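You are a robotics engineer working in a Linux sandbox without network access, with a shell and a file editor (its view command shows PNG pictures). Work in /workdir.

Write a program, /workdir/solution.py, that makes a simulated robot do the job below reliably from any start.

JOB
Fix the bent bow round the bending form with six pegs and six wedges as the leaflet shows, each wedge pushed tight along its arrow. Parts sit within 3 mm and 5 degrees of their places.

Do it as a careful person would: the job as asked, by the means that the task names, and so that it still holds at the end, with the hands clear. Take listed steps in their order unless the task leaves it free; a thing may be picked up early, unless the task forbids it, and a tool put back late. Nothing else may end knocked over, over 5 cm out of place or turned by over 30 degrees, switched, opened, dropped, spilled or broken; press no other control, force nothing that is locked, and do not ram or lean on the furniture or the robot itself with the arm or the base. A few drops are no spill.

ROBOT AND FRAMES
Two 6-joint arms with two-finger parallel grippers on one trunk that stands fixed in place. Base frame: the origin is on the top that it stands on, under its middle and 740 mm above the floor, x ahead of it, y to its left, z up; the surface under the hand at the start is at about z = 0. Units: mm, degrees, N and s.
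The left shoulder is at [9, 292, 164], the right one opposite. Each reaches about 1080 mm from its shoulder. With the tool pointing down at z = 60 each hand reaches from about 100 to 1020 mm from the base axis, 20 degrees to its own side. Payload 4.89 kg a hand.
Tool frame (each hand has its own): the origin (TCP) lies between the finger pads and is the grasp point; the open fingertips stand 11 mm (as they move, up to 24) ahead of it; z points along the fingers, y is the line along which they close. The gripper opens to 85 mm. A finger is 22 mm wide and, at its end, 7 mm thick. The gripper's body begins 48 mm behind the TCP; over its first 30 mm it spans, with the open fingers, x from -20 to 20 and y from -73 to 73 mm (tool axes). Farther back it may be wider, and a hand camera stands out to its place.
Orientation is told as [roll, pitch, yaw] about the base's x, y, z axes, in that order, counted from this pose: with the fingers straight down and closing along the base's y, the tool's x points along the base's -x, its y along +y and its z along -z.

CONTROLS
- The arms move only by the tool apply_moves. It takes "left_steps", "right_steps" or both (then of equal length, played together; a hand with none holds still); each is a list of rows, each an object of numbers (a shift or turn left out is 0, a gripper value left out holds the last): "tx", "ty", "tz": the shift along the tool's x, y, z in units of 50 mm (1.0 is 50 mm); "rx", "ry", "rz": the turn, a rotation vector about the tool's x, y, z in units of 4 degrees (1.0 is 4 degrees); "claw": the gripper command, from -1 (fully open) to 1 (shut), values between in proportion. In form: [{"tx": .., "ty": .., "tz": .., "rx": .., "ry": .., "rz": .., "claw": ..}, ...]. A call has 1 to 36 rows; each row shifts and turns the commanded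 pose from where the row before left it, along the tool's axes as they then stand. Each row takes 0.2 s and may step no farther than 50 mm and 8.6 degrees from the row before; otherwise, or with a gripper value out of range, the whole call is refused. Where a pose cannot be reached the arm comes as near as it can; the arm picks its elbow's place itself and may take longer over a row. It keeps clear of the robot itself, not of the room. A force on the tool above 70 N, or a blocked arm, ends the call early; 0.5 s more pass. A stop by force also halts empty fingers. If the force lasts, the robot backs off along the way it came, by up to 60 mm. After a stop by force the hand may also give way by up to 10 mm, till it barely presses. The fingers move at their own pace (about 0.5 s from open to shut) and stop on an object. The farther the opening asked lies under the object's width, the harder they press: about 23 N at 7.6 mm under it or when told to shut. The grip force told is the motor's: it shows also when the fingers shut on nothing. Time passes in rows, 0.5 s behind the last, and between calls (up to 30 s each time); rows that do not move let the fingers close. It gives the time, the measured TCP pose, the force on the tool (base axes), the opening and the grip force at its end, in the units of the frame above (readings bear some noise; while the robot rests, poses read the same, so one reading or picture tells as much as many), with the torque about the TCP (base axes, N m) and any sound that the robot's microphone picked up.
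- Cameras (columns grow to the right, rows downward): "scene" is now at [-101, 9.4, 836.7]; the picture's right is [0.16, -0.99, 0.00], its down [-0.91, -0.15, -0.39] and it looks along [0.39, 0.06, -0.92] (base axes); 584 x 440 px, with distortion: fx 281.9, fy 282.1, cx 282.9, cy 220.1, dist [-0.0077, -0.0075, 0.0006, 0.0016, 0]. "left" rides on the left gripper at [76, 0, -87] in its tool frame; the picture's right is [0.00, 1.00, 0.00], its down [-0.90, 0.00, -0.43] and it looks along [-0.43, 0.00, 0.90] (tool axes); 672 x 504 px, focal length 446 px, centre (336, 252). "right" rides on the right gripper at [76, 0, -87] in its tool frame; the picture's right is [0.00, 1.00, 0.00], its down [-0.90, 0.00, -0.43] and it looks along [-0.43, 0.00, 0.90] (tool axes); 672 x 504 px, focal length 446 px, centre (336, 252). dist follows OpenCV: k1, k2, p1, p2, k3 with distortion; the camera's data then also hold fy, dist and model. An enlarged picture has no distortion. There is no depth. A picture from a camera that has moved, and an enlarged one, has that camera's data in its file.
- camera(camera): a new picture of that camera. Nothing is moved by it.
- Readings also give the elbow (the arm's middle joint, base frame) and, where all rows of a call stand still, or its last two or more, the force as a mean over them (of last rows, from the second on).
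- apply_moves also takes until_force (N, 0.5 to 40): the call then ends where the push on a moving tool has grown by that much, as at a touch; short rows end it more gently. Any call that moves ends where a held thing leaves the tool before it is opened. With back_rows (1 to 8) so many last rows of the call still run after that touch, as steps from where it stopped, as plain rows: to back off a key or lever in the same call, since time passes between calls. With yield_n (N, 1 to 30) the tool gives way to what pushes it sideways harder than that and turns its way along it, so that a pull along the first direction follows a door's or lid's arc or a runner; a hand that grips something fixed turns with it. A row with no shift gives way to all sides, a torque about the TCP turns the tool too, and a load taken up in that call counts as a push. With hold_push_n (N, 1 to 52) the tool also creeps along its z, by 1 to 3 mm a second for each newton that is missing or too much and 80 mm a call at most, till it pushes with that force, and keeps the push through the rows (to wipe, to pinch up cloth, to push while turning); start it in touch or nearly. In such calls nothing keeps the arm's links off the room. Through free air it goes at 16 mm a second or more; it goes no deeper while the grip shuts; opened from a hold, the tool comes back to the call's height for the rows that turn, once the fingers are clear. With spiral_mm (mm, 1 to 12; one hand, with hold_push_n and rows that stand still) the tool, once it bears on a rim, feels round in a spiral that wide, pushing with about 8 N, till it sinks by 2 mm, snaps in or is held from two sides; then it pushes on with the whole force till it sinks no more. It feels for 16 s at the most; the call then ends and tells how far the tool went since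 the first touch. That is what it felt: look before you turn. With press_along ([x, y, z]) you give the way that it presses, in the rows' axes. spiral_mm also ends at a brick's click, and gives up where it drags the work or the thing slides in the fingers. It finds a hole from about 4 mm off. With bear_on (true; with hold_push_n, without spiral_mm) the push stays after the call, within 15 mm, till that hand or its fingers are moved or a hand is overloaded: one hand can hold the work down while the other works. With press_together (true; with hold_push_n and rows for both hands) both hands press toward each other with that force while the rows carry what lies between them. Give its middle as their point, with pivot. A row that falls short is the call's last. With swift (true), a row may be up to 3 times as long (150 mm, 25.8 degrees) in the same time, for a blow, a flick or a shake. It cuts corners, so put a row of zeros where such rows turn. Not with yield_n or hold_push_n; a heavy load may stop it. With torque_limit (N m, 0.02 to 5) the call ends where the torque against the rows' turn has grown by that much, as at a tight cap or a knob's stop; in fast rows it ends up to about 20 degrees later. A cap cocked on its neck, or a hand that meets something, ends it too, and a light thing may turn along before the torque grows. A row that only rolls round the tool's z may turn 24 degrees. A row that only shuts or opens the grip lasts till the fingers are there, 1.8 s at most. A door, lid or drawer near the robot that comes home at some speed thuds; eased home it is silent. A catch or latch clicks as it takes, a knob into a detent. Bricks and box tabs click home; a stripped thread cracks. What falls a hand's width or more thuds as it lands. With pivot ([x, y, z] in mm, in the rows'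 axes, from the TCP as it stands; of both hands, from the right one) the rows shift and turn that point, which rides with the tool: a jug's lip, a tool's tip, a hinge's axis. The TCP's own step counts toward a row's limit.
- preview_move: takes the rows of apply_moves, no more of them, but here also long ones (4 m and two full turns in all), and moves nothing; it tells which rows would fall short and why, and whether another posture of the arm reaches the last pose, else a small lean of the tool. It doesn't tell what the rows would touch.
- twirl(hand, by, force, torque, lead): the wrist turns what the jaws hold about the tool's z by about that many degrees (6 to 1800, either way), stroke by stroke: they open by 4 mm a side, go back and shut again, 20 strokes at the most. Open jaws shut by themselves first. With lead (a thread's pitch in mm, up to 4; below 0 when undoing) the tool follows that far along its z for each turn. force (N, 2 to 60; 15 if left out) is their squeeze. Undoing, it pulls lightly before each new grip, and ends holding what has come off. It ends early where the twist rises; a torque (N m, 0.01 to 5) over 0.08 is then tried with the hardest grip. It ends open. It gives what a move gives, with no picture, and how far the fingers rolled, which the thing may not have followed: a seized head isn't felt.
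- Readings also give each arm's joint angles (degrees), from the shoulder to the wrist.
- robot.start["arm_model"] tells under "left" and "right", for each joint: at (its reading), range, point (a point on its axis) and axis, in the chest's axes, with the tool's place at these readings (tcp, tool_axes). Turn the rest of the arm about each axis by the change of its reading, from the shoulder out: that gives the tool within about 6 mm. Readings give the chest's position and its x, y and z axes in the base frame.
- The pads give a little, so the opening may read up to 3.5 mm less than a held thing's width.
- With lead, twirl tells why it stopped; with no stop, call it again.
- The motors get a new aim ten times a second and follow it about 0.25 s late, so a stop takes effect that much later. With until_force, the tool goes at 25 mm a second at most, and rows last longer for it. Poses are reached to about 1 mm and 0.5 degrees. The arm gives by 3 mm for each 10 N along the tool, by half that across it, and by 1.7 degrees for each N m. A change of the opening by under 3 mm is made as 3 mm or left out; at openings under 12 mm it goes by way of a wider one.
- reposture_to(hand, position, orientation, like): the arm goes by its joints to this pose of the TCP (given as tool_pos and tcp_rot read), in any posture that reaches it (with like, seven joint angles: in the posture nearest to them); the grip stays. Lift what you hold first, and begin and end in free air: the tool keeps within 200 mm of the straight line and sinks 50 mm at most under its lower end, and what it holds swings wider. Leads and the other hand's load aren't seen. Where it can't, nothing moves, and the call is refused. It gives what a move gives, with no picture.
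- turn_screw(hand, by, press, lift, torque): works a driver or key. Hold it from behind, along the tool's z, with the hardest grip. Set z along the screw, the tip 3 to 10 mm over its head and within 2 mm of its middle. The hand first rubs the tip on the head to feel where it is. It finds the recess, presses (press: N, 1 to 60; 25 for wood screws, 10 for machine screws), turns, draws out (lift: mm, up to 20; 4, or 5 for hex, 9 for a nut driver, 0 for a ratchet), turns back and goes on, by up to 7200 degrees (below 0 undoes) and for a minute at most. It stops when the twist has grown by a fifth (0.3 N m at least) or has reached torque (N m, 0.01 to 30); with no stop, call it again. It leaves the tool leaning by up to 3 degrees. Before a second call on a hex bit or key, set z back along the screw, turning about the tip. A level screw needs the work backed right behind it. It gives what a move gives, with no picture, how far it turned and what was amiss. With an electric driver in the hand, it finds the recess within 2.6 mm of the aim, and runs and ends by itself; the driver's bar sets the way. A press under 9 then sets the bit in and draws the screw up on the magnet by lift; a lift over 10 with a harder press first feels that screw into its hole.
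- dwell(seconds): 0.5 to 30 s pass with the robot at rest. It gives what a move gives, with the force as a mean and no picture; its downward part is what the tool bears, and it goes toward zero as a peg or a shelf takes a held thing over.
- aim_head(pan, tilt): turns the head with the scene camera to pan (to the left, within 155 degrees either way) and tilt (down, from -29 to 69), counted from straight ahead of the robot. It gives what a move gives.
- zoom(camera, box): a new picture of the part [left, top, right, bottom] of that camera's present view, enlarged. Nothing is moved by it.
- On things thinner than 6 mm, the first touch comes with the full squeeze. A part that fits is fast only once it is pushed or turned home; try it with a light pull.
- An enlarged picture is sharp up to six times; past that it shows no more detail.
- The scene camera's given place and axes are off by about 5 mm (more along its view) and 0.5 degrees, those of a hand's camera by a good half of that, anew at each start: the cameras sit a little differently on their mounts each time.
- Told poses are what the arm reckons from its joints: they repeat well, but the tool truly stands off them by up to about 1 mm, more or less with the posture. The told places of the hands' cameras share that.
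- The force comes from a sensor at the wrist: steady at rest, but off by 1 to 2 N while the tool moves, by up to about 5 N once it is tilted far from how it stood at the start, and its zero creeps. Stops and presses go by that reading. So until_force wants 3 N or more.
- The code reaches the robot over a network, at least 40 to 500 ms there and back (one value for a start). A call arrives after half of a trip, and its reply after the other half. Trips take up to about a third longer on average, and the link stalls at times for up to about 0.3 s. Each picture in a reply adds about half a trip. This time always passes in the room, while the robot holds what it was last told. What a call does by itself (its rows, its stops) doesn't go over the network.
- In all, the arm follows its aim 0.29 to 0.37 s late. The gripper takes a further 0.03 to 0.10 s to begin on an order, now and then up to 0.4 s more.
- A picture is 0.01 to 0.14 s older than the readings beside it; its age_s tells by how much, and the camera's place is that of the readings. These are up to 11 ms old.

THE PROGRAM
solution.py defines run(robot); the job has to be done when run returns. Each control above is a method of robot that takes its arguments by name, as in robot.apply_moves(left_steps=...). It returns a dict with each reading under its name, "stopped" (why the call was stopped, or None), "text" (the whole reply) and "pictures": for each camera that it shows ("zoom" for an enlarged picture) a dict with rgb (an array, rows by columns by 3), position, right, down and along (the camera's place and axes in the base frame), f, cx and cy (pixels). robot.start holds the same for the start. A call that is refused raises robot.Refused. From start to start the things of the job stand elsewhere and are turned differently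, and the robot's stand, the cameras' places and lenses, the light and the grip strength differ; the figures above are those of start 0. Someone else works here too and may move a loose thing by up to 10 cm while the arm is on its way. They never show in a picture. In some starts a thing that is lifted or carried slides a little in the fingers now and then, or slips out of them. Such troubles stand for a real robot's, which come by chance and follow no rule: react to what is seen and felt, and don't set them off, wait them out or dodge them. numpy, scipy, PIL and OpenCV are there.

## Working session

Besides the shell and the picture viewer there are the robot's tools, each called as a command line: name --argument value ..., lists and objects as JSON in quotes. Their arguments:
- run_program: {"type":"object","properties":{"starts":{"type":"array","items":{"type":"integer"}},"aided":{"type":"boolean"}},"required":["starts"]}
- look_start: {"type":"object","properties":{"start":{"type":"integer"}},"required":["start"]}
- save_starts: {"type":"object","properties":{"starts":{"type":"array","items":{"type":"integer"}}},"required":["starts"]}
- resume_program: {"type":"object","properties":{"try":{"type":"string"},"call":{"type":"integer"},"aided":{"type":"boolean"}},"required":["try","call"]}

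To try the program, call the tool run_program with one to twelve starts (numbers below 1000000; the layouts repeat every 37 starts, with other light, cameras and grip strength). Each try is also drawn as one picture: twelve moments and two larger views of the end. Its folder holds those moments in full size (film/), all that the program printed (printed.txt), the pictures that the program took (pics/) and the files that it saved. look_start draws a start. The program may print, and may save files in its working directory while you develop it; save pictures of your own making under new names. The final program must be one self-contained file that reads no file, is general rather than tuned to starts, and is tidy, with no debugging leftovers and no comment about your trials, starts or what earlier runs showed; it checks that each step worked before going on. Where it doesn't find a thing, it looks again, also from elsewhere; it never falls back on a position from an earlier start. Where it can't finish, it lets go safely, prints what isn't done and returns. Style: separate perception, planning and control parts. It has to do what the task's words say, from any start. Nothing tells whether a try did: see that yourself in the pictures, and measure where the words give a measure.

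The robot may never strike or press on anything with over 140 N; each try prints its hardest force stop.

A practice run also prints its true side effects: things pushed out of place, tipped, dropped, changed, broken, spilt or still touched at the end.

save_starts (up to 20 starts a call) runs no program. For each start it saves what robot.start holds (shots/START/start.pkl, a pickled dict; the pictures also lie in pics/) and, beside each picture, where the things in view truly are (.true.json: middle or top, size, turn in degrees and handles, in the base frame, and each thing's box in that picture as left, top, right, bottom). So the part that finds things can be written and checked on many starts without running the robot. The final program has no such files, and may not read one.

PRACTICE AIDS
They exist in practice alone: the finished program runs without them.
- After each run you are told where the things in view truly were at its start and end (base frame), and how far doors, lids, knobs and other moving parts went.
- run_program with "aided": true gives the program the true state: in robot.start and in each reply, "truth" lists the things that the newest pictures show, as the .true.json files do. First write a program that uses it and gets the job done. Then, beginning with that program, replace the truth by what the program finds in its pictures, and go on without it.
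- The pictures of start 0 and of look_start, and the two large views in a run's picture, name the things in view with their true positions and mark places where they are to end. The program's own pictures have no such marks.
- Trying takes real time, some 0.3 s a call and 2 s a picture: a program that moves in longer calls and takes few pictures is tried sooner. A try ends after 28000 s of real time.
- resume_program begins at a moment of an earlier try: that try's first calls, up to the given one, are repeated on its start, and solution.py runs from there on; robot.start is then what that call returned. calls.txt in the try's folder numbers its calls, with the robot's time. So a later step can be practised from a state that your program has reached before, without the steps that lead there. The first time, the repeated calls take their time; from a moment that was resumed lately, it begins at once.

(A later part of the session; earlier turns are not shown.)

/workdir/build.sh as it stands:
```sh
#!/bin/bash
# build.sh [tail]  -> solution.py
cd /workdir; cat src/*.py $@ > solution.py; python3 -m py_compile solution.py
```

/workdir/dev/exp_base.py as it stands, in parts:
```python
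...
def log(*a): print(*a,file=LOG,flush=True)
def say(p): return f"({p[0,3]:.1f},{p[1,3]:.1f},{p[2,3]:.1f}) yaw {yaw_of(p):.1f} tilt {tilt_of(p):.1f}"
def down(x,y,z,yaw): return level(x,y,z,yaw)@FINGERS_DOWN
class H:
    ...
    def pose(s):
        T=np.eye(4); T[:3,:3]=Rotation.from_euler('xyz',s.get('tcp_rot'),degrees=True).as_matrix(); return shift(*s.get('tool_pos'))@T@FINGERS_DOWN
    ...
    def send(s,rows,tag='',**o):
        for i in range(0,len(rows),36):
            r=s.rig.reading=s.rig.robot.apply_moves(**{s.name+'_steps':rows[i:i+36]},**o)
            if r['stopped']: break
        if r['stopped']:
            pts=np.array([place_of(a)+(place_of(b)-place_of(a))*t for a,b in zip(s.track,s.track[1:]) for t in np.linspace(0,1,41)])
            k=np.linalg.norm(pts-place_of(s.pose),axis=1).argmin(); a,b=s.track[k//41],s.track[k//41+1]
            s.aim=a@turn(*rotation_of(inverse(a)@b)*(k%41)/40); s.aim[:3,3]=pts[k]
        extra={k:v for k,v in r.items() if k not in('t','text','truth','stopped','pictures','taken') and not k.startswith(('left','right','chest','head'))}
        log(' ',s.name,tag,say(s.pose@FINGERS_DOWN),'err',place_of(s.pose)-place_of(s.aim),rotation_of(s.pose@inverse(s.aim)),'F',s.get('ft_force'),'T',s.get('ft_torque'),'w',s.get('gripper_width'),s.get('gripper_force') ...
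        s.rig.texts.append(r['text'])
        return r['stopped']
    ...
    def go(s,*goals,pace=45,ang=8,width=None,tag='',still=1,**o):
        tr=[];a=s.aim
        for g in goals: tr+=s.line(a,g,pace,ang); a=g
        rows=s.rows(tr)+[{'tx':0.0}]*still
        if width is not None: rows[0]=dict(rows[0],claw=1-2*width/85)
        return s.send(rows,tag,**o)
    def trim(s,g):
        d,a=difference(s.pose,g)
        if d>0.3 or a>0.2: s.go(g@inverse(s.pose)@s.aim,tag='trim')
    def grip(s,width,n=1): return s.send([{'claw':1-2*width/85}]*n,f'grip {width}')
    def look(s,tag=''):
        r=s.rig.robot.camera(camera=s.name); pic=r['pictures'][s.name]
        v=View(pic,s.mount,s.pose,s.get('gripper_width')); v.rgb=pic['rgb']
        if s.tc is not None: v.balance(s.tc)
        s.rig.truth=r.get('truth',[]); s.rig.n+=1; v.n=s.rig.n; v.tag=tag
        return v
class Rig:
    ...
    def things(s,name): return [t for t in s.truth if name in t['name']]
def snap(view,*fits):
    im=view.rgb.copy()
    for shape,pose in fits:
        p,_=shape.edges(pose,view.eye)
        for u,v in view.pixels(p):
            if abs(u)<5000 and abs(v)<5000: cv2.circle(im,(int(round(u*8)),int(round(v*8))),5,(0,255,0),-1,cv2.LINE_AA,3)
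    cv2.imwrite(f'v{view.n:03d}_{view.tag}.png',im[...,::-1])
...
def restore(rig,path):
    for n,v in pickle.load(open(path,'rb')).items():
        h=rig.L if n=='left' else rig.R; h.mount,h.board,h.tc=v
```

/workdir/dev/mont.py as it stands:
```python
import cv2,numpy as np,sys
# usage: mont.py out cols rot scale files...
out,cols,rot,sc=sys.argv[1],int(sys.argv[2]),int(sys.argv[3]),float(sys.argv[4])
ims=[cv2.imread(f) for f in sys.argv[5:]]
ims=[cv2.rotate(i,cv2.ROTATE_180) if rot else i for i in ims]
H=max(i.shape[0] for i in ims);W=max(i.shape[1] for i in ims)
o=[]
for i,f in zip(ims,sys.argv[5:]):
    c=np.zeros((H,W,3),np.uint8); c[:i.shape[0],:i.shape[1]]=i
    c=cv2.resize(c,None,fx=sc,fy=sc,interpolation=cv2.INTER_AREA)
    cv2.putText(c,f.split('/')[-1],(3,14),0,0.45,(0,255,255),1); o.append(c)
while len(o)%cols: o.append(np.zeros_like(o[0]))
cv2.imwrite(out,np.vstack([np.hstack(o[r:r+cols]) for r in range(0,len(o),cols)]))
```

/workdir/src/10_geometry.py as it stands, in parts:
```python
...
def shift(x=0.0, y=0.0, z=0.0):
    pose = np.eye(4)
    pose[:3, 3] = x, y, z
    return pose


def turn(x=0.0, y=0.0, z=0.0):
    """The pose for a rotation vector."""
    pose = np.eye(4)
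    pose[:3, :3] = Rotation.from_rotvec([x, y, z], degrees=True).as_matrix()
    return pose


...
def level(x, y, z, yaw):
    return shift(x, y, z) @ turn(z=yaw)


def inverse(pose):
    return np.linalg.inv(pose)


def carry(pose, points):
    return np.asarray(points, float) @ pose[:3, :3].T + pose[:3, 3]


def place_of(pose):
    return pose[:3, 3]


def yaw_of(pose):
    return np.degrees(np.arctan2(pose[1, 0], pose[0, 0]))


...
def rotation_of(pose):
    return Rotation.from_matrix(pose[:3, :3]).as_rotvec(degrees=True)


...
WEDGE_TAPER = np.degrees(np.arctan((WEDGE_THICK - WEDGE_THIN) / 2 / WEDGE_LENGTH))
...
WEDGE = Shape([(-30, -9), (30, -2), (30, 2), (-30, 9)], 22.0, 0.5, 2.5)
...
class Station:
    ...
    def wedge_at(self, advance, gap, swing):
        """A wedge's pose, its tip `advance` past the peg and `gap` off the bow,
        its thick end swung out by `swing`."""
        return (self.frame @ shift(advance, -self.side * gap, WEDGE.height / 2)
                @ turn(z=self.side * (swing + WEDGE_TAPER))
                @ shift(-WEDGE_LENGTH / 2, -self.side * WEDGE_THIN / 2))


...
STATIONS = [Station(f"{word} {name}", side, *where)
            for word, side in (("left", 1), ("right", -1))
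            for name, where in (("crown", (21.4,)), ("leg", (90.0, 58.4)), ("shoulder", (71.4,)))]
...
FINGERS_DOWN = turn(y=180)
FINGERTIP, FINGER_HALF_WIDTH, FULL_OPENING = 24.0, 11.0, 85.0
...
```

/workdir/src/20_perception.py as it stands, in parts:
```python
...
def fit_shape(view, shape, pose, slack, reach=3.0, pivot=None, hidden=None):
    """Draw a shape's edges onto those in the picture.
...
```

```bash
cd /workdir/runs/009_start25 && cat printed.txt; head -30 log.txt | cut -c1-120; sed -n 29,72p log.txt | cut -c1-260; grep -E "inhand|^peg|insert" log.txt | cut -c1-200; grep -iE "sound|click|thud" texts.txt | sort | uniq -c | head; python3 ../../dev/mont.py ../../dev/a.png 3 0 0.8 $(ls v*.png | head -9)
```

```text
  right move (420.3,-280.3,179.8) yaw 0.1 tilt 0.2 err [ 0.3 -0.3 -0.2] [0.2 0.1 0.1] F [0.3, -0.1, 0.1] T [0.01, 0.04, 
  right wait (420.3,-280.0,180.1) yaw 0.1 tilt 0.1 err [0.3 0.  0.1] [ 0.  -0.1  0.1] F [0.0, 0.1, 0.3] T [0.01, -0.01, 
  right wait (420.3,-279.9,180.1) yaw 0.1 tilt 0.1 err [0.3 0.1 0.1] [ 0.  -0.1  0.1] F [-0.1, 0.3, 0.2] T [-0.02, -0.01
  right wait (420.3,-279.9,180.1) yaw 0.1 tilt 0.1 err [0.3 0.1 0.1] [ 0.  -0.1  0.1] F [0.0, 0.2, 0.2] T [-0.01, 0.0, 0
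  right move (419.9,-280.3,120.4) yaw 0.1 tilt 0.0 err [-0.1 -0.3  0.4] [-0.   0.   0.1] F [0.2, 0.0, 0.5] T [0.01, 0.04
  right wait (419.9,-280.3,120.4) yaw 0.1 tilt 0.1 err [-0.1 -0.3  0.4] [ 0.  -0.1  0.1] F [0.0, 0.3, 0.4] T [-0.03, 0.0
  right wait (419.9,-280.3,120.4) yaw 0.1 tilt 0.1 err [-0.1 -0.3  0.4] [ 0.  -0.1  0.1] F [0.0, 0.0, 0.4] T [0.0, 0.02,
  right wait (419.9,-280.3,120.4) yaw 0.1 tilt 0.1 err [-0.1 -0.3  0.4] [ 0.  -0.1  0.1] F [-0.2, 0.1, 0.4] T [0.0, -0.0
  right move (349.9,-99.5,120.5) yaw 30.0 tilt 0.2 err [-0.1  0.5  0.5] [-0.17 -0.1   0.  ] F [0.1, -0.7, 0.3] T [0.12, 
  right wait (349.8,-99.8,120.3) yaw 30.0 tilt 0.2 err [-0.2  0.2  0.3] [-0.1   0.17  0.  ] F [-0.1, -0.7, 0.3] T [0.11,
  right wait (349.8,-99.8,120.3) yaw 30.0 tilt 0.2 err [-0.2  0.2  0.3] [-0.1   0.17  0.  ] F [-0.1, -0.7, 0.3] T [0.1, 
  right wait (349.8,-99.8,120.3) yaw 30.0 tilt 0.2 err [-0.2  0.2  0.3] [-0.1   0.17  0.  ] F [-0.1, -0.9, 0.3] T [0.13,
  right move (350.3,-100.0,100.1) yaw 30.0 tilt 0.2 err [0.3 0.  0.1] [-0.1   0.17  0.  ] F [0.1, 0.0, 0.1] T [-0.01, 0.
  right wait (350.3,-100.0,100.0) yaw 30.0 tilt 0.2 err [0.3 0.  0. ] [-0.1   0.17  0.  ] F [-0.2, 0.1, 0.2] T [-0.01, -
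  right wait (350.3,-100.0,100.0) yaw 30.0 tilt 0.2 err [0.3 0.  0. ] [-0.1   0.17  0.  ] F [-0.2, 0.0, 0.0] T [0.01, -0
  right wait (350.2,-100.0,100.0) yaw 30.0 tilt 0.2 err [0.2 0.  0. ] [-0.1   0.17  0.  ] F [-0.1, -0.1, 0.2] T [0.02, -
  right move (351.6,-99.8,100.0) yaw 30.0 tilt 0.2 err [0.6 0.2 0. ] [-0.1   0.17  0.  ] F [-0.1, -0.2, 0.4] T [0.03, -0
  right wait (351.6,-99.8,100.0) yaw 30.0 tilt 0.2 err [0.6 0.2 0. ] [-0.1   0.17  0.  ] F [-0.2, 0.2, 0.3] T [-0.03, -0
  right wait (351.7,-99.8,100.0) yaw 30.0 tilt 0.2 err [0.7 0.2 0. ] [-0.1   0.17  0.  ] F [0.0, 0.0, 0.4] T [-0.01, 0.0
  right wait (351.6,-99.8,100.0) yaw 30.0 tilt 0.2 err [0.6 0.2 0. ] [-0.1   0.17  0.  ] F [0.1, 0.0, 0.2] T [0.0, 0.03,
  right move (350.5,-100.0,100.1) yaw 30.0 tilt 0.2 err [0.5 0.  0.1] [-0.1   0.17  0.  ] F [-0.3, 0.0, 0.3] T [-0.01, -
  right wait (350.5,-100.0,100.1) yaw 30.0 tilt 0.2 err [0.5 0.  0.1] [-0.1   0.17  0.  ] F [-0.6, 0.0, 0.2] T [0.0, -0.
  right wait (350.5,-100.0,100.1) yaw 30.0 tilt 0.2 err [0.5 0.  0.1] [-0.1   0.17  0.  ] F [-0.3, 0.0, 0.3] T [-0.01, -
  right wait (350.5,-100.0,100.1) yaw 30.0 tilt 0.2 err [0.5 0.  0.1] [-0.1   0.17  0.  ] F [-0.3, 0.0, 0.0] T [0.0, -0.
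  right move (450.5,-289.9,190.7) yaw 0.1 tilt 0.3 err [0.5 0.1 0.7] [ 0.2 -0.2  0.1] F [-0.5, 0.0, 0.4] T [0.0, -0.06, 
  right wait (450.3,-289.7,190.6) yaw 0.1 tilt 0.2 err [0.3 0.3 0.6] [ 0.1 -0.2  0.1] F [-0.3, 0.1, 0.2] T [-0.02, -0.03
  right wait (450.3,-289.7,190.6) yaw 0.1 tilt 0.2 err [0.3 0.3 0.6] [ 0.1 -0.2  0.1] F [-0.4, 0.1, 0.2] T [-0.02, -0.05
  right wait (450.3,-289.7,190.6) yaw 0.1 tilt 0.2 err [0.3 0.3 0.6] [ 0.1 -0.2  0.1] F [0.0, -0.1, 0.1] T [0.01, 0.01, 
block (523.7,-291.9,13.0) yaw 98.2 tilt 0.0 (np.float32(0.942787), np.float64(0.6704545454545454)) [{'name': 'peg block'
  right  (492.4,-246.3,140.1) yaw 8.1 tilt 0.1 err [ 0.62 -0.32  0.1 ] [-0.01  0.1  -0.15] F [0.0, -0.3, 0.2] T [0.04, -
block (523.7,-291.9,13.0) yaw 98.2 tilt 0.0 (np.float32(0.942787), np.float64(0.6704545454545454)) [{'name': 'peg block', 'centre': [522.0, -292.0, 13.0], 'size': [145.0, 95.0, 26.0], 'yaw': -82.0, 'tilt': 0, 'foot_top_z': [0.0, 26.0]}]
  right  (492.4,-246.3,140.1) yaw 8.1 tilt 0.1 err [ 0.62 -0.32  0.1 ] [-0.01  0.1  -0.15] F [0.0, -0.3, 0.2] T [0.04, -0.01, 0.02] w 29.9 0.1 t 116.1   
peg (492.1,-246.0,40.0) yaw -0.0 tilt 0.0 (np.float32(0.9309553), np.float64(0.6323529411764706)) [ 0.34 -0.03  0.  ]
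  right  (492.7,-246.3,80.3) yaw 8.1 tilt 0.1 err [ 0.58 -0.29  0.3 ] [-0.01  0.1  -0.15] F [-0.2, 0.0, 0.4] T [0.01, -0.01, 0.0] w 29.9 0.0 t 119.7   
  right grip 0 (492.7,-246.3,80.3) yaw 8.1 tilt 0.1 err [ 0.58 -0.29  0.3 ] [-0.01  0.1  -0.15] F [0.1, 0.2, 0.6] T [-0.02, 0.06, 0.0] w 16.0 20.8 t 121.0   
  right  (492.1,-246.6,110.0) yaw 8.1 tilt 0.1 err [-0.02 -0.59  0.  ] [-0.01  0.1  -0.15] F [-0.3, -0.2, -0.4] T [0.02, -0.06, -0.01] w 16.0 20.4 t 122.6   
  right  (492.4,-246.3,165.3) yaw 8.1 tilt 0.1 err [ 0.28 -0.29  0.3 ] [-0.01  0.1  -0.15] F [0.0, 0.0, -0.2] T [0.01, 0.03, 0.0] w 16.0 21.0 t 124.2   
  right  (477.3,94.1,116.0) yaw 21.6 tilt 0.2 err [0.37 0.24 0.  ] [0.15 0.17 0.17] F [0.2, -0.1, 0.3] T [0.03, 0.03, 0.03] w 16.0 21.0 t 127.6   
inhand foot [475.72  93.61  41.09] exp [476.57  94.49  41.7 ] hole [476.93  93.86  40.  ] (np.float32(0.6970087), np.float64(0.6176470588235294)) 0.175600096047335
  right  (478.6,94.2,108.2) yaw 21.6 tilt 0.2 err [0.45 0.08 0.2 ] [0.15 0.17 0.17] F [0.0, 0.1, 0.5] T [-0.01, 0.0, 0.04] w 16.0 21.0 t 129.1   
  right insert (478.7,94.5,80.4) yaw 21.6 tilt 0.1 err [0.55 0.38 0.  ] [0.09 0.04 0.17] F [0.6, 0.3, -0.1] T [0.03, -0.1, 0.01] w 16.0 20.0 t 132.2 STOP stopped in row 13 (right hand): the force on the tool changed by as much as {'stopped in row 13 (right han
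[{'name': 'walnut peg', 'centre': [476.0, 94.0, 40.0], 'size': [16.0, 16.0, 68.0], 'yaw': -68.0, 'tilt': 1, 'foot_top_z': [6.0, 74.0]}]
  right more (478.8,94.7,79.6) yaw 21.6 tilt 0.2 err [ 0.65  0.58 -0.  ] [0.15 0.17 0.17] F [0.3, -0.1, 1.4] T [-0.01, 0.03, 0.03] w 16.0 20.9 t 134.8 STOP stopped in row 9 (right hand): the force on the tool changed by as much as  {'stopped in row 9 (right ha
[{'name': 'walnut peg', 'centre': [476.0, 94.0, 39.0], 'size': [16.0, 16.0, 68.0], 'yaw': -68.0, 'tilt': 1, 'foot_top_z': [5.0, 73.0]}]
  right grip 30 (478.8,94.6,79.6) yaw 21.6 tilt 0.2 err [ 0.65  0.48 -0.  ] [0.15 0.17 0.17] F [0.1, 0.0, 0.1] T [0.0, 0.03, 0.02] w 29.9 0.2 t 136.3   
  right  (478.8,94.6,109.9) yaw 21.6 tilt 0.2 err [ 0.65  0.48 -0.1 ] [0.19 0.07 0.17] F [0.1, -0.2, -0.2] T [0.04, 0.05, 0.0] w 29.9 0.0 t 137.9   
  right grip 0 (478.9,94.6,109.8) yaw 21.6 tilt 0.2 err [ 0.75  0.48 -0.2 ] [0.15 0.17 0.17] F [0.0, -0.1, -0.2] T [0.03, 0.02, 0.0] w 0.0 16.8 t 139.2   
  right  (478.8,94.7,101.8) yaw 21.6 tilt 0.2 err [ 0.65  0.58 -0.2 ] [0.19 0.07 0.17] F [0.0, -0.2, 0.2] T [0.05, 0.01, 0.0] w 0.0 17.4 t 140.4   
  right press (479.7,95.3,97.3) yaw 21.6 tilt 0.1 err [1.55 1.18 0.  ] [0.06 0.13 0.17] F [-0.4, -0.6, 1.6] T [0.01, -0.01, -0.01] w 0.0 17.0 t 143.2 STOP stopped in row 11 (right hand): the force on the tool changed by as much as {'stopped in row 11 (right ha
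  right  (478.8,94.5,159.4) yaw 21.6 tilt 0.2 err [ 0.65  0.38 -0.6 ] [0.19 0.07 0.17] F [0.1, 0.1, 0.1] T [-0.01, 0.04, -0.01] w 0.0 17.1 t 144.6   
[{'name': 'walnut peg', 'centre': [476.0, 93.0, 39.0], 'size': [16.0, 16.0, 68.0], 'yaw': -68.0, 'tilt': 0, 'foot_top_z': [5.0, 73.0]}]
  right  (501.2,-294.9,139.7) yaw 8.4 tilt 0.0 err [ 2.24  0.56 -0.3 ] [-0.    0.    0.15] F [-0.1, 0.2, 0.2] T [-0.03, 0.0, 0.02] w 29.9 0.1 t 147.5   
peg (499.3,-295.5,40.0) yaw 0.0 tilt 0.0 (np.float32(0.91141856), np.float64(0.6323529411764706)) [ 0.37 -0.07 -0.  ]
  right  (501.3,-294.6,79.5) yaw 8.4 tilt 0.1 err [ 1.97  0.93 -0.5 ] [-0.01  0.1   0.15] F [-0.1, 0.4, 0.5] T [-0.03, 0.01, 0.01] w 29.9 0.1 t 151.0   
  right grip 0 (501.3,-294.6,79.6) yaw 8.4 tilt 0.1 err [ 1.97  0.93 -0.4 ] [-0.01  0.1   0.15] F [-0.2, 0.1, 0.8] T [-0.03, 0.01, 0.01] w 16.0 20.6 t 152.4   
  right  (501.4,-294.7,109.1) yaw 8.4 tilt 0.1 err [ 2.07  0.83 -0.9 ] [-0.01  0.1   0.15] F [0.0, 0.1, -0.7] T [0.01, 0.0, -0.01] w 16.0 21.0 t 153.9   
  right  (501.7,-294.6,164.7) yaw 8.4 tilt 0.1 err [ 2.37  0.93 -0.3 ] [-0.01  0.1   0.15] F [0.0, -0.4, -0.5] T [0.06, 0.01, 0.01] w 16.0 20.7 t 155.5   
  right  (295.3,178.3,116.3) yaw -89.7 tilt 0.4 err [0.55 0.14 0.3 ] [0.2  0.4  0.27] F [-0.2, -0.1, 0.1] T [0.04, -0.02, 0.01] w 16.0 20.9 t 159.9   
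inhand foot [295.7  182.04  40.94] exp [294.14 180.51  42.71] hole [294.75 178.16  40.  ] (np.float32(0.77758515), np.float64(0.6764705882352942)) 0.7381036263797554
  right  (294.6,174.5,108.5) yaw -89.7 tilt 0.4 err [0.8  0.21 0.5 ] [0.2  0.3  0.27] F [0.1, 0.2, 0.0] T [-0.01, 0.02, 0.02] w 16.0 21.0 t 161.4   
  right insert (294.6,174.5,80.4) yaw -89.7 tilt 0.4 err [0.8  0.21 0.  ] [0.2  0.3  0.27] F [0.2, 0.4, -0.1] T [0.08, 0.02, 0.02] w 16.0 20.1 t 164.6 STOP stopped in row 13 (right hand): the force on the tool changed by as much as {'stopped in row 13 (right h
[{'name': 'walnut peg', 'centre': [294.0, 178.0, 39.0], 'size': [16.0, 16.0, 68.0], 'yaw': -180.0, 'tilt': 1, 'foot_top_z': [5.0, 73.0]}]
  right more (294.6,174.7,80.3) yaw -89.7 tilt 0.4 err [ 0.8   0.41 -0.  ] [0.2  0.3  0.27] F [-0.1, -0.1, 1.3] T [0.06, 0.02, 0.01] w 16.0 21.2 t 166.9 STOP stopped in row 8 (right hand): the force on the tool changed by as much as  {'stopped in row 8 (right 
[{'name': 'walnut peg', 'centre': [294.0, 178.0, 39.0], 'size': [16.0, 16.0, 68.0], 'yaw': -180.0, 'tilt': 1, 'foot_top_z': [5.0, 73.0]}]
  right grip 30 (294.6,174.8,80.3) yaw -89.7 tilt 0.4 err [ 0.8   0.51 -0.  ] [0.2  0.3  0.27] F [0.1, 0.0, 0.6] T [0.01, 0.02, 0.02] w 29.9 0.1 t 168.4   
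  right  (294.4,174.5,109.6) yaw -89.7 tilt 0.4 err [ 0.6   0.21 -0.4 ] [0.3  0.3  0.27] F [0.0, 0.0, -0.7] T [0.02, 0.0, 0.0] w 29.9 0.1 t 169.8   
  right grip 0 (294.3,174.5,109.5) yaw -89.7 tilt 0.4 err [ 0.5   0.21 -0.5 ] [0.3  0.3  0.27] F [0.2, 0.2, -0.5] T [-0.02, 0.02, -0.01] w 0.0 16.5 t 171.2   
  right  (294.3,174.5,102.0) yaw -89.7 tilt 0.4 err [0.5  0.21 0.  ] [0.2  0.3  0.27] F [0.0, 0.0, 0.4] T [0.01, 0.0, 0.03] w 0.0 16.8 t 172.4   
  right press (294.9,175.0,97.3) yaw -89.7 tilt 0.4 err [1.1  0.71 0.  ] [0.2  0.3  0.27] F [-0.3, -0.2, 1.9] T [0.0, 0.02, 0.02] w 0.0 11.4 t 175.0 STOP stopped in row 10 (right hand): the force on the tool changed by as much as {'stopped in row 10 (right han
  right  (294.9,174.5,160.3) yaw -89.7 tilt 0.4 err [1.1  0.21 0.3 ] [0.3  0.3  0.27] F [-0.2, 0.0, -0.4] T [-0.02, 0.0, 0.0] w 0.0 16.8 t 176.3   
[{'name': 'walnut peg', 'centre': [294.0, 178.0, 39.0], 'size': [16.0, 16.0, 68.0], 'yaw': -180.0, 'tilt': 0, 'foot_top_z': [5.0, 73.0]}]
  right  (508.7,-343.8,136.7) yaw 8.3 tilt 0.4 err [ 2.57  1.15 -3.3 ] [0.14 0.42 0.05] F [-0.3, 0.3, -0.1] T [-0.05, -0.04, 0.01] w 29.9 0.1 t 180.0   
peg (506.4,-345.1,40.0) yaw 0.0 tilt 0.0 (np.float32(0.900965), np.float64(0.6323529411764706)) [ 0.3  -0.17 -0.  ]
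  right  (509.4,-343.8,77.4) yaw 8.3 tilt 0.4 err [ 2.97  1.31 -2.6 ] [0.04 0.41 0.05] F [0.0, -0.3, 0.6] T [0.05, 0.02, 0.0] w 29.9 0.1 t 183.6   
peg (492.1,-246.0,40.0) yaw -0.0 tilt 0.0 (np.float32(0.9309553), np.float64(0.6323529411764706)) [ 0.34 -0.03  0.  ]
inhand foot [475.72  93.61  41.09] exp [476.57  94.49  41.7 ] hole [476.93  93.86  40.  ] (np.float32(0.6970087), np.float64(0.6176470588235294)) 0.175600096047335
  right insert (478.7,94.5,80.4) yaw 21.6 tilt 0.1 err [0.55 0.38 0.  ] [0.09 0.04 0.17] F [0.6, 0.3, -0.1] T [0.03, -0.1, 0.01] w 16.0 20.0 t 132.2 STOP stopped in row 13 (right hand): the force on t
peg (499.3,-295.5,40.0) yaw 0.0 tilt 0.0 (np.float32(0.91141856), np.float64(0.6323529411764706)) [ 0.37 -0.07 -0.  ]
inhand foot [295.7  182.04  40.94] exp [294.14 180.51  42.71] hole [294.75 178.16  40.  ] (np.float32(0.77758515), np.float64(0.6764705882352942)) 0.7381036263797554
  right insert (294.6,174.5,80.4) yaw -89.7 tilt 0.4 err [0.8  0.21 0.  ] [0.2  0.3  0.27] F [0.2, 0.4, -0.1] T [0.08, 0.02, 0.02] w 16.0 20.1 t 164.6 STOP stopped in row 13 (right hand): the force on
peg (506.4,-345.1,40.0) yaw 0.0 tilt 0.0 (np.float32(0.900965), np.float64(0.6323529411764706)) [ 0.3  -0.17 -0.  ]
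inhand foot [395.99 168.6   42.9 ] exp [396.83 169.24  43.86] hole [395.54 171.28  40.  ] (np.float32(0.8728791), np.float64(0.6323529411764706)) 0.6615341680592046
  right insert (396.5,174.9,77.9) yaw 71.4 tilt 0.6 err [ 1.41  0.93 -0.02] [ 0.44  0.38 -0.03] F [-0.1, -0.2, 1.4] T [0.09, -0.02, 0.02] w 16.0 20.5 t 197.5 STOP stopped in row 13 (right hand): the f
peg (541.7,-238.9,40.0) yaw 0.0 tilt 0.0 (np.float32(0.84474677), np.float64(0.6323529411764706)) [ 0.43 -0.07  0.  ]
inhand foot [477.39  -1.42  44.05] exp [477.28  -2.6   43.71] hole [476.99  -3.12  40.  ] (np.float32(0.7429155), np.float64(0.5588235294117647)) 1.0889300122199534
  right insert (478.6,-4.2,96.6) yaw -21.2 tilt 0.4 err [2.01 0.62 0.  ] [0.33 0.3  0.16] F [0.1, -0.5, -0.2] T [-0.01, 0.05, -0.01] w 16.0 21.0 t 227.0 STOP stopped in row 7 (right hand): the force o
peg (549.0,-288.2,40.0) yaw -0.0 tilt 0.0 (np.float32(0.8665802), np.float64(0.6323529411764706)) [0.55 0.11 0.  ]
inhand foot [295.74 -84.08  44.51] exp [294.26 -85.17  44.92] hole [294.91 -87.64  40.  ] (np.float32(0.75450027), np.float64(0.6323529411764706)) 0.9858690459852543
  right insert (295.9,-90.0,98.2) yaw -89.9 tilt 0.7 err [1.83 1.2  0.03] [0.3  0.6  0.07] F [-0.1, -0.3, 0.0] T [0.05, -0.01, 0.01] w 16.0 20.5 t 257.1 STOP stopped in row 6 (right hand): the force o
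peg (555.8,-337.7,40.0) yaw -0.0 tilt 0.0 (np.float32(0.8648925), np.float64(0.6323529411764706)) [0.18 0.07 0.  ]
inhand foot [396.33 -77.93  44.41] exp [394.96 -79.26  44.82] hole [395.69 -80.63  40.  ] (np.float32(0.8947542), np.float64(0.6029411764705882)) 1.1587752503653874
  right insert (396.2,-83.1,97.4) yaw -71.2 tilt 0.6 err [ 1.15  0.24 -0.02] [0.5  0.38 0.17] F [0.0, -0.3, 0.4] T [0.06, 0.01, 0.02] w 16.0 20.6 t 287.4 STOP stopped in row 6 (right hand): the force 
```

View /workdir/dev/a.png

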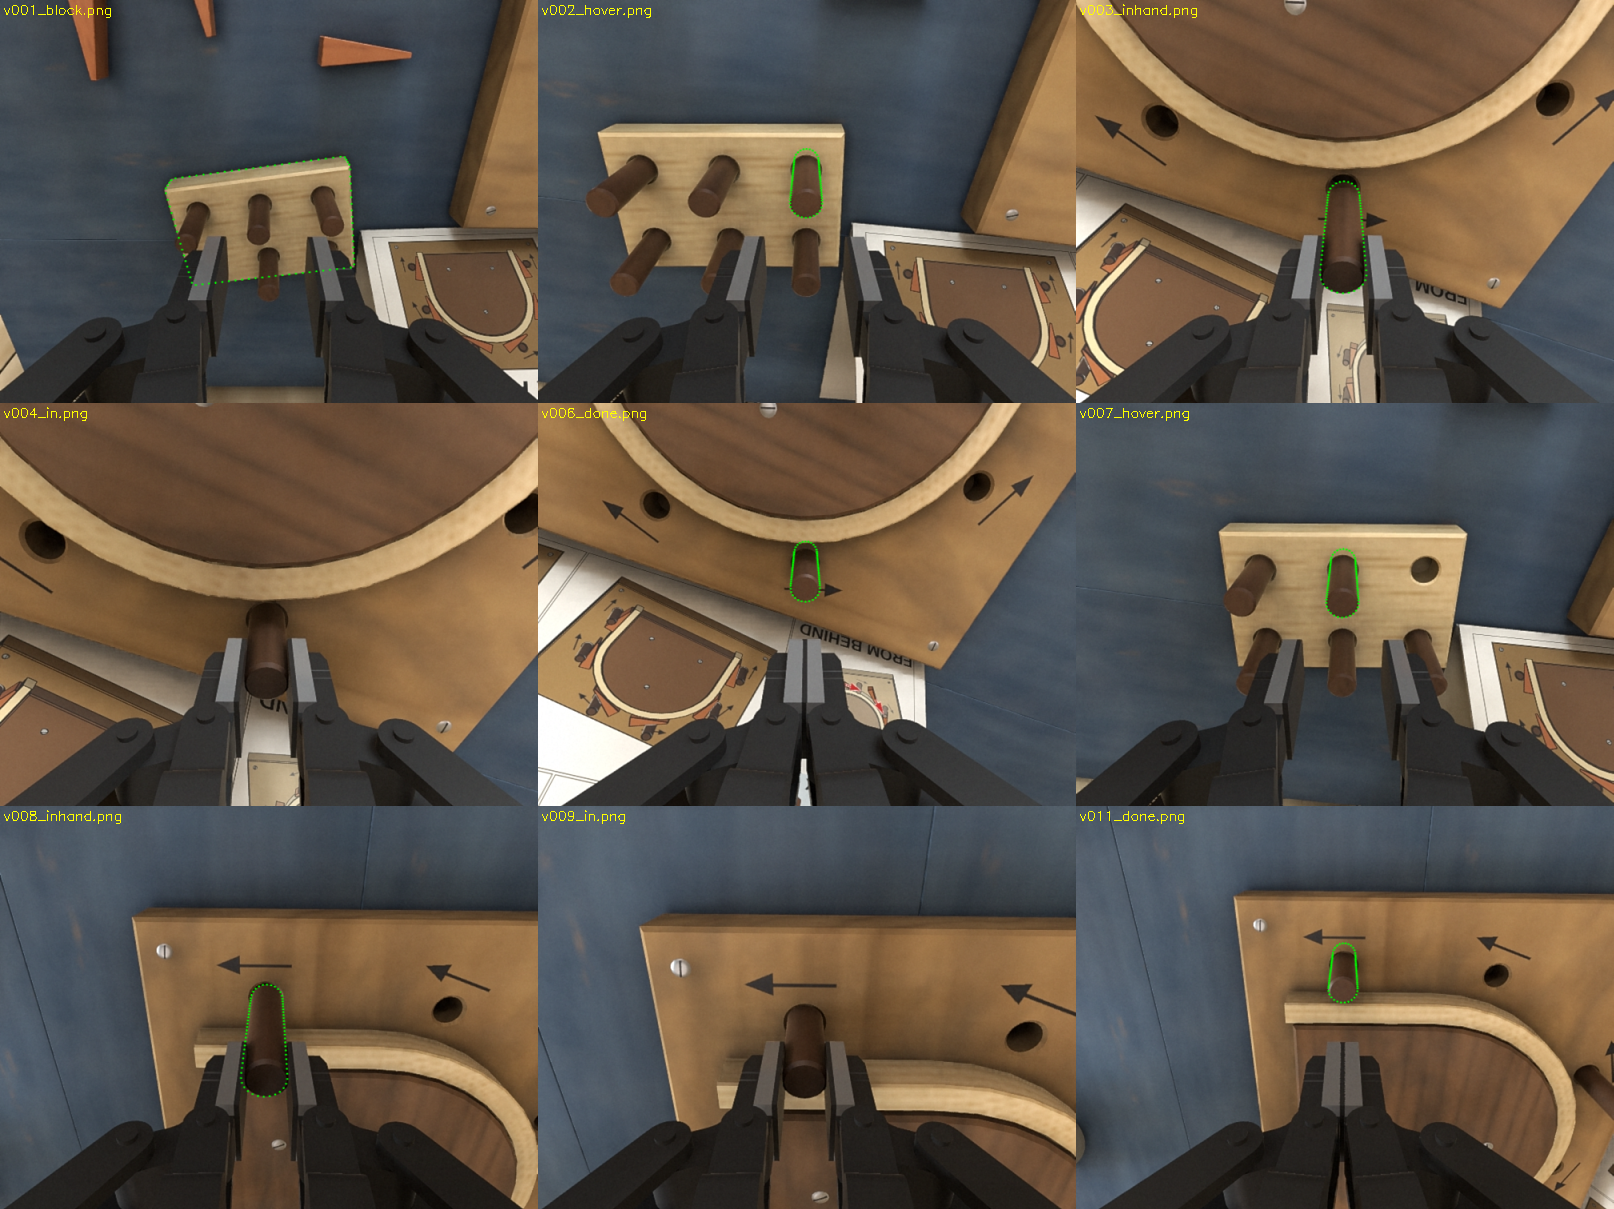

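```bash
cd /workdir && python3 - <<'E'
s=open('dev/exp_base.py').read()
s=s.replace("tr=[];a=s.aim","tr=[];a=s.aim=s.pose")
s=s.replace("if d>0.3 or a>0.2: s.go(g@inverse(s.pose)@s.aim,tag='trim')","if d>0.5 or a>0.4: s.go(g,tag='trim',still=0)")
s=s.replace(",extra or '')",")")
open('dev/exp_base.py','w').write(s)
E
cat > dev/exp3.py <<'E'
def run(robot):
    try: job(robot)
    except Exception:
        import traceback; print(traceback.format_exc())
def job(robot):
    rig=Rig(robot); L,R=rig.L,rig.R
    restore(rig,'/workdir/runs/008_start25/cal.pkl')
    W=[(386,-223,88),(374,-409,-2),(347,-334,10),(262,-185,175),(181,-105,120),(175,-212,41)]
    B=R.board
    def near(p): return [(t['centre'],t['yaw'],t['tilt']) for t in rig.things('wedge') if np.hypot(*(np.array(t['centre'][:2])-p[:2,3]))<50]
    def state(st,p):
        q=inverse(B@st.frame)@p; c=carry(q,(30,st.side*2,0)); return f"adv {c[0]:.1f} gap {-st.side*c[1]:.1f} swing {st.side*yaw_of(q)-WEDGE_TAPER:.1f}"
    for w,st in list(zip(W,STATIONS))[:5]:
        log('=====',st.name)
        grasp=shift(-30,st.side*9,-11+7+FINGERTIP)@turn(z=-st.side*WEDGE_TAPER)@shift(-1,-st.side*9,0)@turn(x=180)
        p=level(w[0],w[1],11,w[2]); g=p@grasp
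        R.go(shift(z=110)@g,shift(z=70)@g,width=32); v=R.look('hover')
        f=fit_shape(v,WEDGE,p,(3,3,0,0,0,3),3); snap(v,(WEDGE,f.pose)); log('wedge',say(f.pose),f[1:],w)
        g=f.pose@grasp
        R.go(shift(z=25)@g,still=0); R.go(g,pace=5,until_force=6); R.grip(0,1); held=inverse(R.pose)@f.pose
        swing=21 if st.on_leg else 13
        target=B@st.wedge_at(0,2.2,swing)
        t=target@inverse(held)
        R.go(shift(z=100)@g,shift(z=70)@t,shift(z=50)@t,pace=35); v=R.look('inhand')
        exp=R.pose@held; f=fit_shape(v,WEDGE,exp,(2,1,1,1,3,3),2,pivot=R.pose@shift(z=15)); snap(v,(WEDGE,f.pose))
        d=inverse(exp)@f.pose; log('inhand',place_of(d),rotation_of(d),f[1:],near(f.pose),say(f.pose)); held=inverse(R.pose)@f.pose
        flat=inverse(level(*place_of(f.pose),yaw_of(f.pose)))@R.pose; t=target@flat
        R.go(shift(z=30)@t,still=0); R.trim(shift(z=30)@t)
        R.go(shift(z=-4)@t,pace=4,until_force=6,tag='set'); log('want',say(t@FINGERS_DOWN)); v=R.look('set'); snap(v,(WEDGE,target))
        R.grip(22,1); R.go(shift(z=30)@R.pose,pace=10); v=R.look('free')
        f=fit_shape(v,WEDGE,target,(2,2,0,0,0,3),2); snap(v,(WEDGE,f.pose)); log('free',state(st,f.pose),f[1:],near(f.pose),say(f.pose))
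        push=shift(-30-11,-st.side*7,-11+5+FINGERTIP)@turn(x=180)
        s0=f.pose@shift(-4)@push
        R.go(shift(z=30)@s0,width=0); R.go(s0,pace=5,until_force=6)
        path=[(0,2.2,swing),(8,1.2,10 if st.on_leg else 7),(14,0.9,4),(20,0.8,0)]
        for k,q in enumerate(path):
            if R.go(B@st.wedge_at(*q)@push,pace=3,ang=3,until_force=12,still=0,tag=f'push{q}'): break
            if k in(1,3):
                v=R.look('push'); f=fit_shape(v,WEDGE,B@st.wedge_at(*q),(2,2,0,0,0,4),2); snap(v,(WEDGE,f.pose)); log('at',q,state(st,f.pose),f[1:],near(f.pose))
        for force in(15,30):
            R.go(B@st.wedge_at(42,0,0)@push,pace=2,until_force=force,still=0,tag=f'drive {force}')
            v=R.look('drive'); p=B@st.wedge_at(28,0,0); f=fit_shape(v,WEDGE,p,(3,1,0,0,0,2),2); snap(v,(WEDGE,f.pose)); log('driven',state(st,f.pose),'tool',state(st,R.pose@inverse(push)),f[1:],near(f.pose),say(f.pose))
        b=R.pose@shift(-4); R.go(b,shift(z=70)@b,pace=20)
    R.go(down(*carry(B,(-20,0,260)),0)); v=R.look('end'); snap(v)
    open('texts.txt','w').write('\n=====\n'.join(rig.texts))
E
./build.sh dev/exp_base.py dev/exp3.py; tail -1 runs/009_start25/calls.txt
```

```text
204 298.9 s camera
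```

resume_program --try "009_start25" --call 149 --aided true

```text
start 25: the program ran to its end; ended at 408 s after 136 calls; force stops 0; side effects: none; picture: runs/010_start25/film.png
truly, at the start (base frame, mm): bent oak bow middle [469.0, 449.0, 10.0], turned 41.0 degrees; walnut peg middle [490.0, -246.0, 40.0], turned -82.0 degrees; cherry wedge middle [386.0, -223.0, 11.0], turned 88.0 degrees; walnut peg middle [497.0, -296.0, 40.0], turned -82.0 degrees; cherry wedge middle [374.0, -409.0, 11.0], turned -2.0 degrees; walnut peg middle [505.0, -345.0, 40.0], turned -82.0 degrees; cherry wedge middle [181.0, -105.0, 11.0], turned 120.0 degrees; walnut peg middle [540.0, -239.0, 40.0], turned -82.0 degrees; cherry wedge middle [262.0, -185.0, 11.0], turned 175.0 degrees; walnut peg middle [547.0, -288.0, 40.0], turned -82.0 degrees; cherry wedge middle [347.0, -334.0, 11.0], turned 10.0 degrees; walnut peg middle [554.0, -338.0, 40.0], turned -82.0 degrees; cherry wedge middle [175.0, -212.0, 11.0], turned 41.0 degrees; leaflet middle [619.0, 55.0, 133.0], turned -89.0 degrees; peg block middle [522.0, -292.0, 13.0], turned -82.0 degrees
truly, at the end (base frame, mm): bent oak bow middle [361.0, 45.0, 40.0], turned -90.0 degrees; walnut peg middle [476.0, 94.0, 40.0], turned -81.0 degrees; cherry wedge middle [463.0, 90.0, 42.0], turned 116.0 degrees; walnut peg middle [294.0, 178.0, 40.0], turned 165.0 degrees; cherry wedge middle [291.0, 164.0, 42.0], turned -173.0 degrees; walnut peg middle [395.0, 172.0, 40.0], turned -25.0 degrees; cherry wedge middle [281.0, -80.0, 41.0], turned 173.0 degrees; walnut peg middle [540.0, -239.0, 40.0], turned -82.0 degrees; cherry wedge middle [459.0, -9.0, 41.0], turned -123.0 degrees;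 walnut peg middle [547.0, -288.0, 40.0], turned -82.0 degrees; cherry wedge middle [386.0, 159.0, 43.0], turned 168.0 degrees; walnut peg middle [554.0, -338.0, 40.0], turned -82.0 degrees; cherry wedge middle [175.0, -212.0, 11.0], turned 41.0 degrees; leaflet middle [622.0, 7.0, 133.0], turned -88.0 degrees
```

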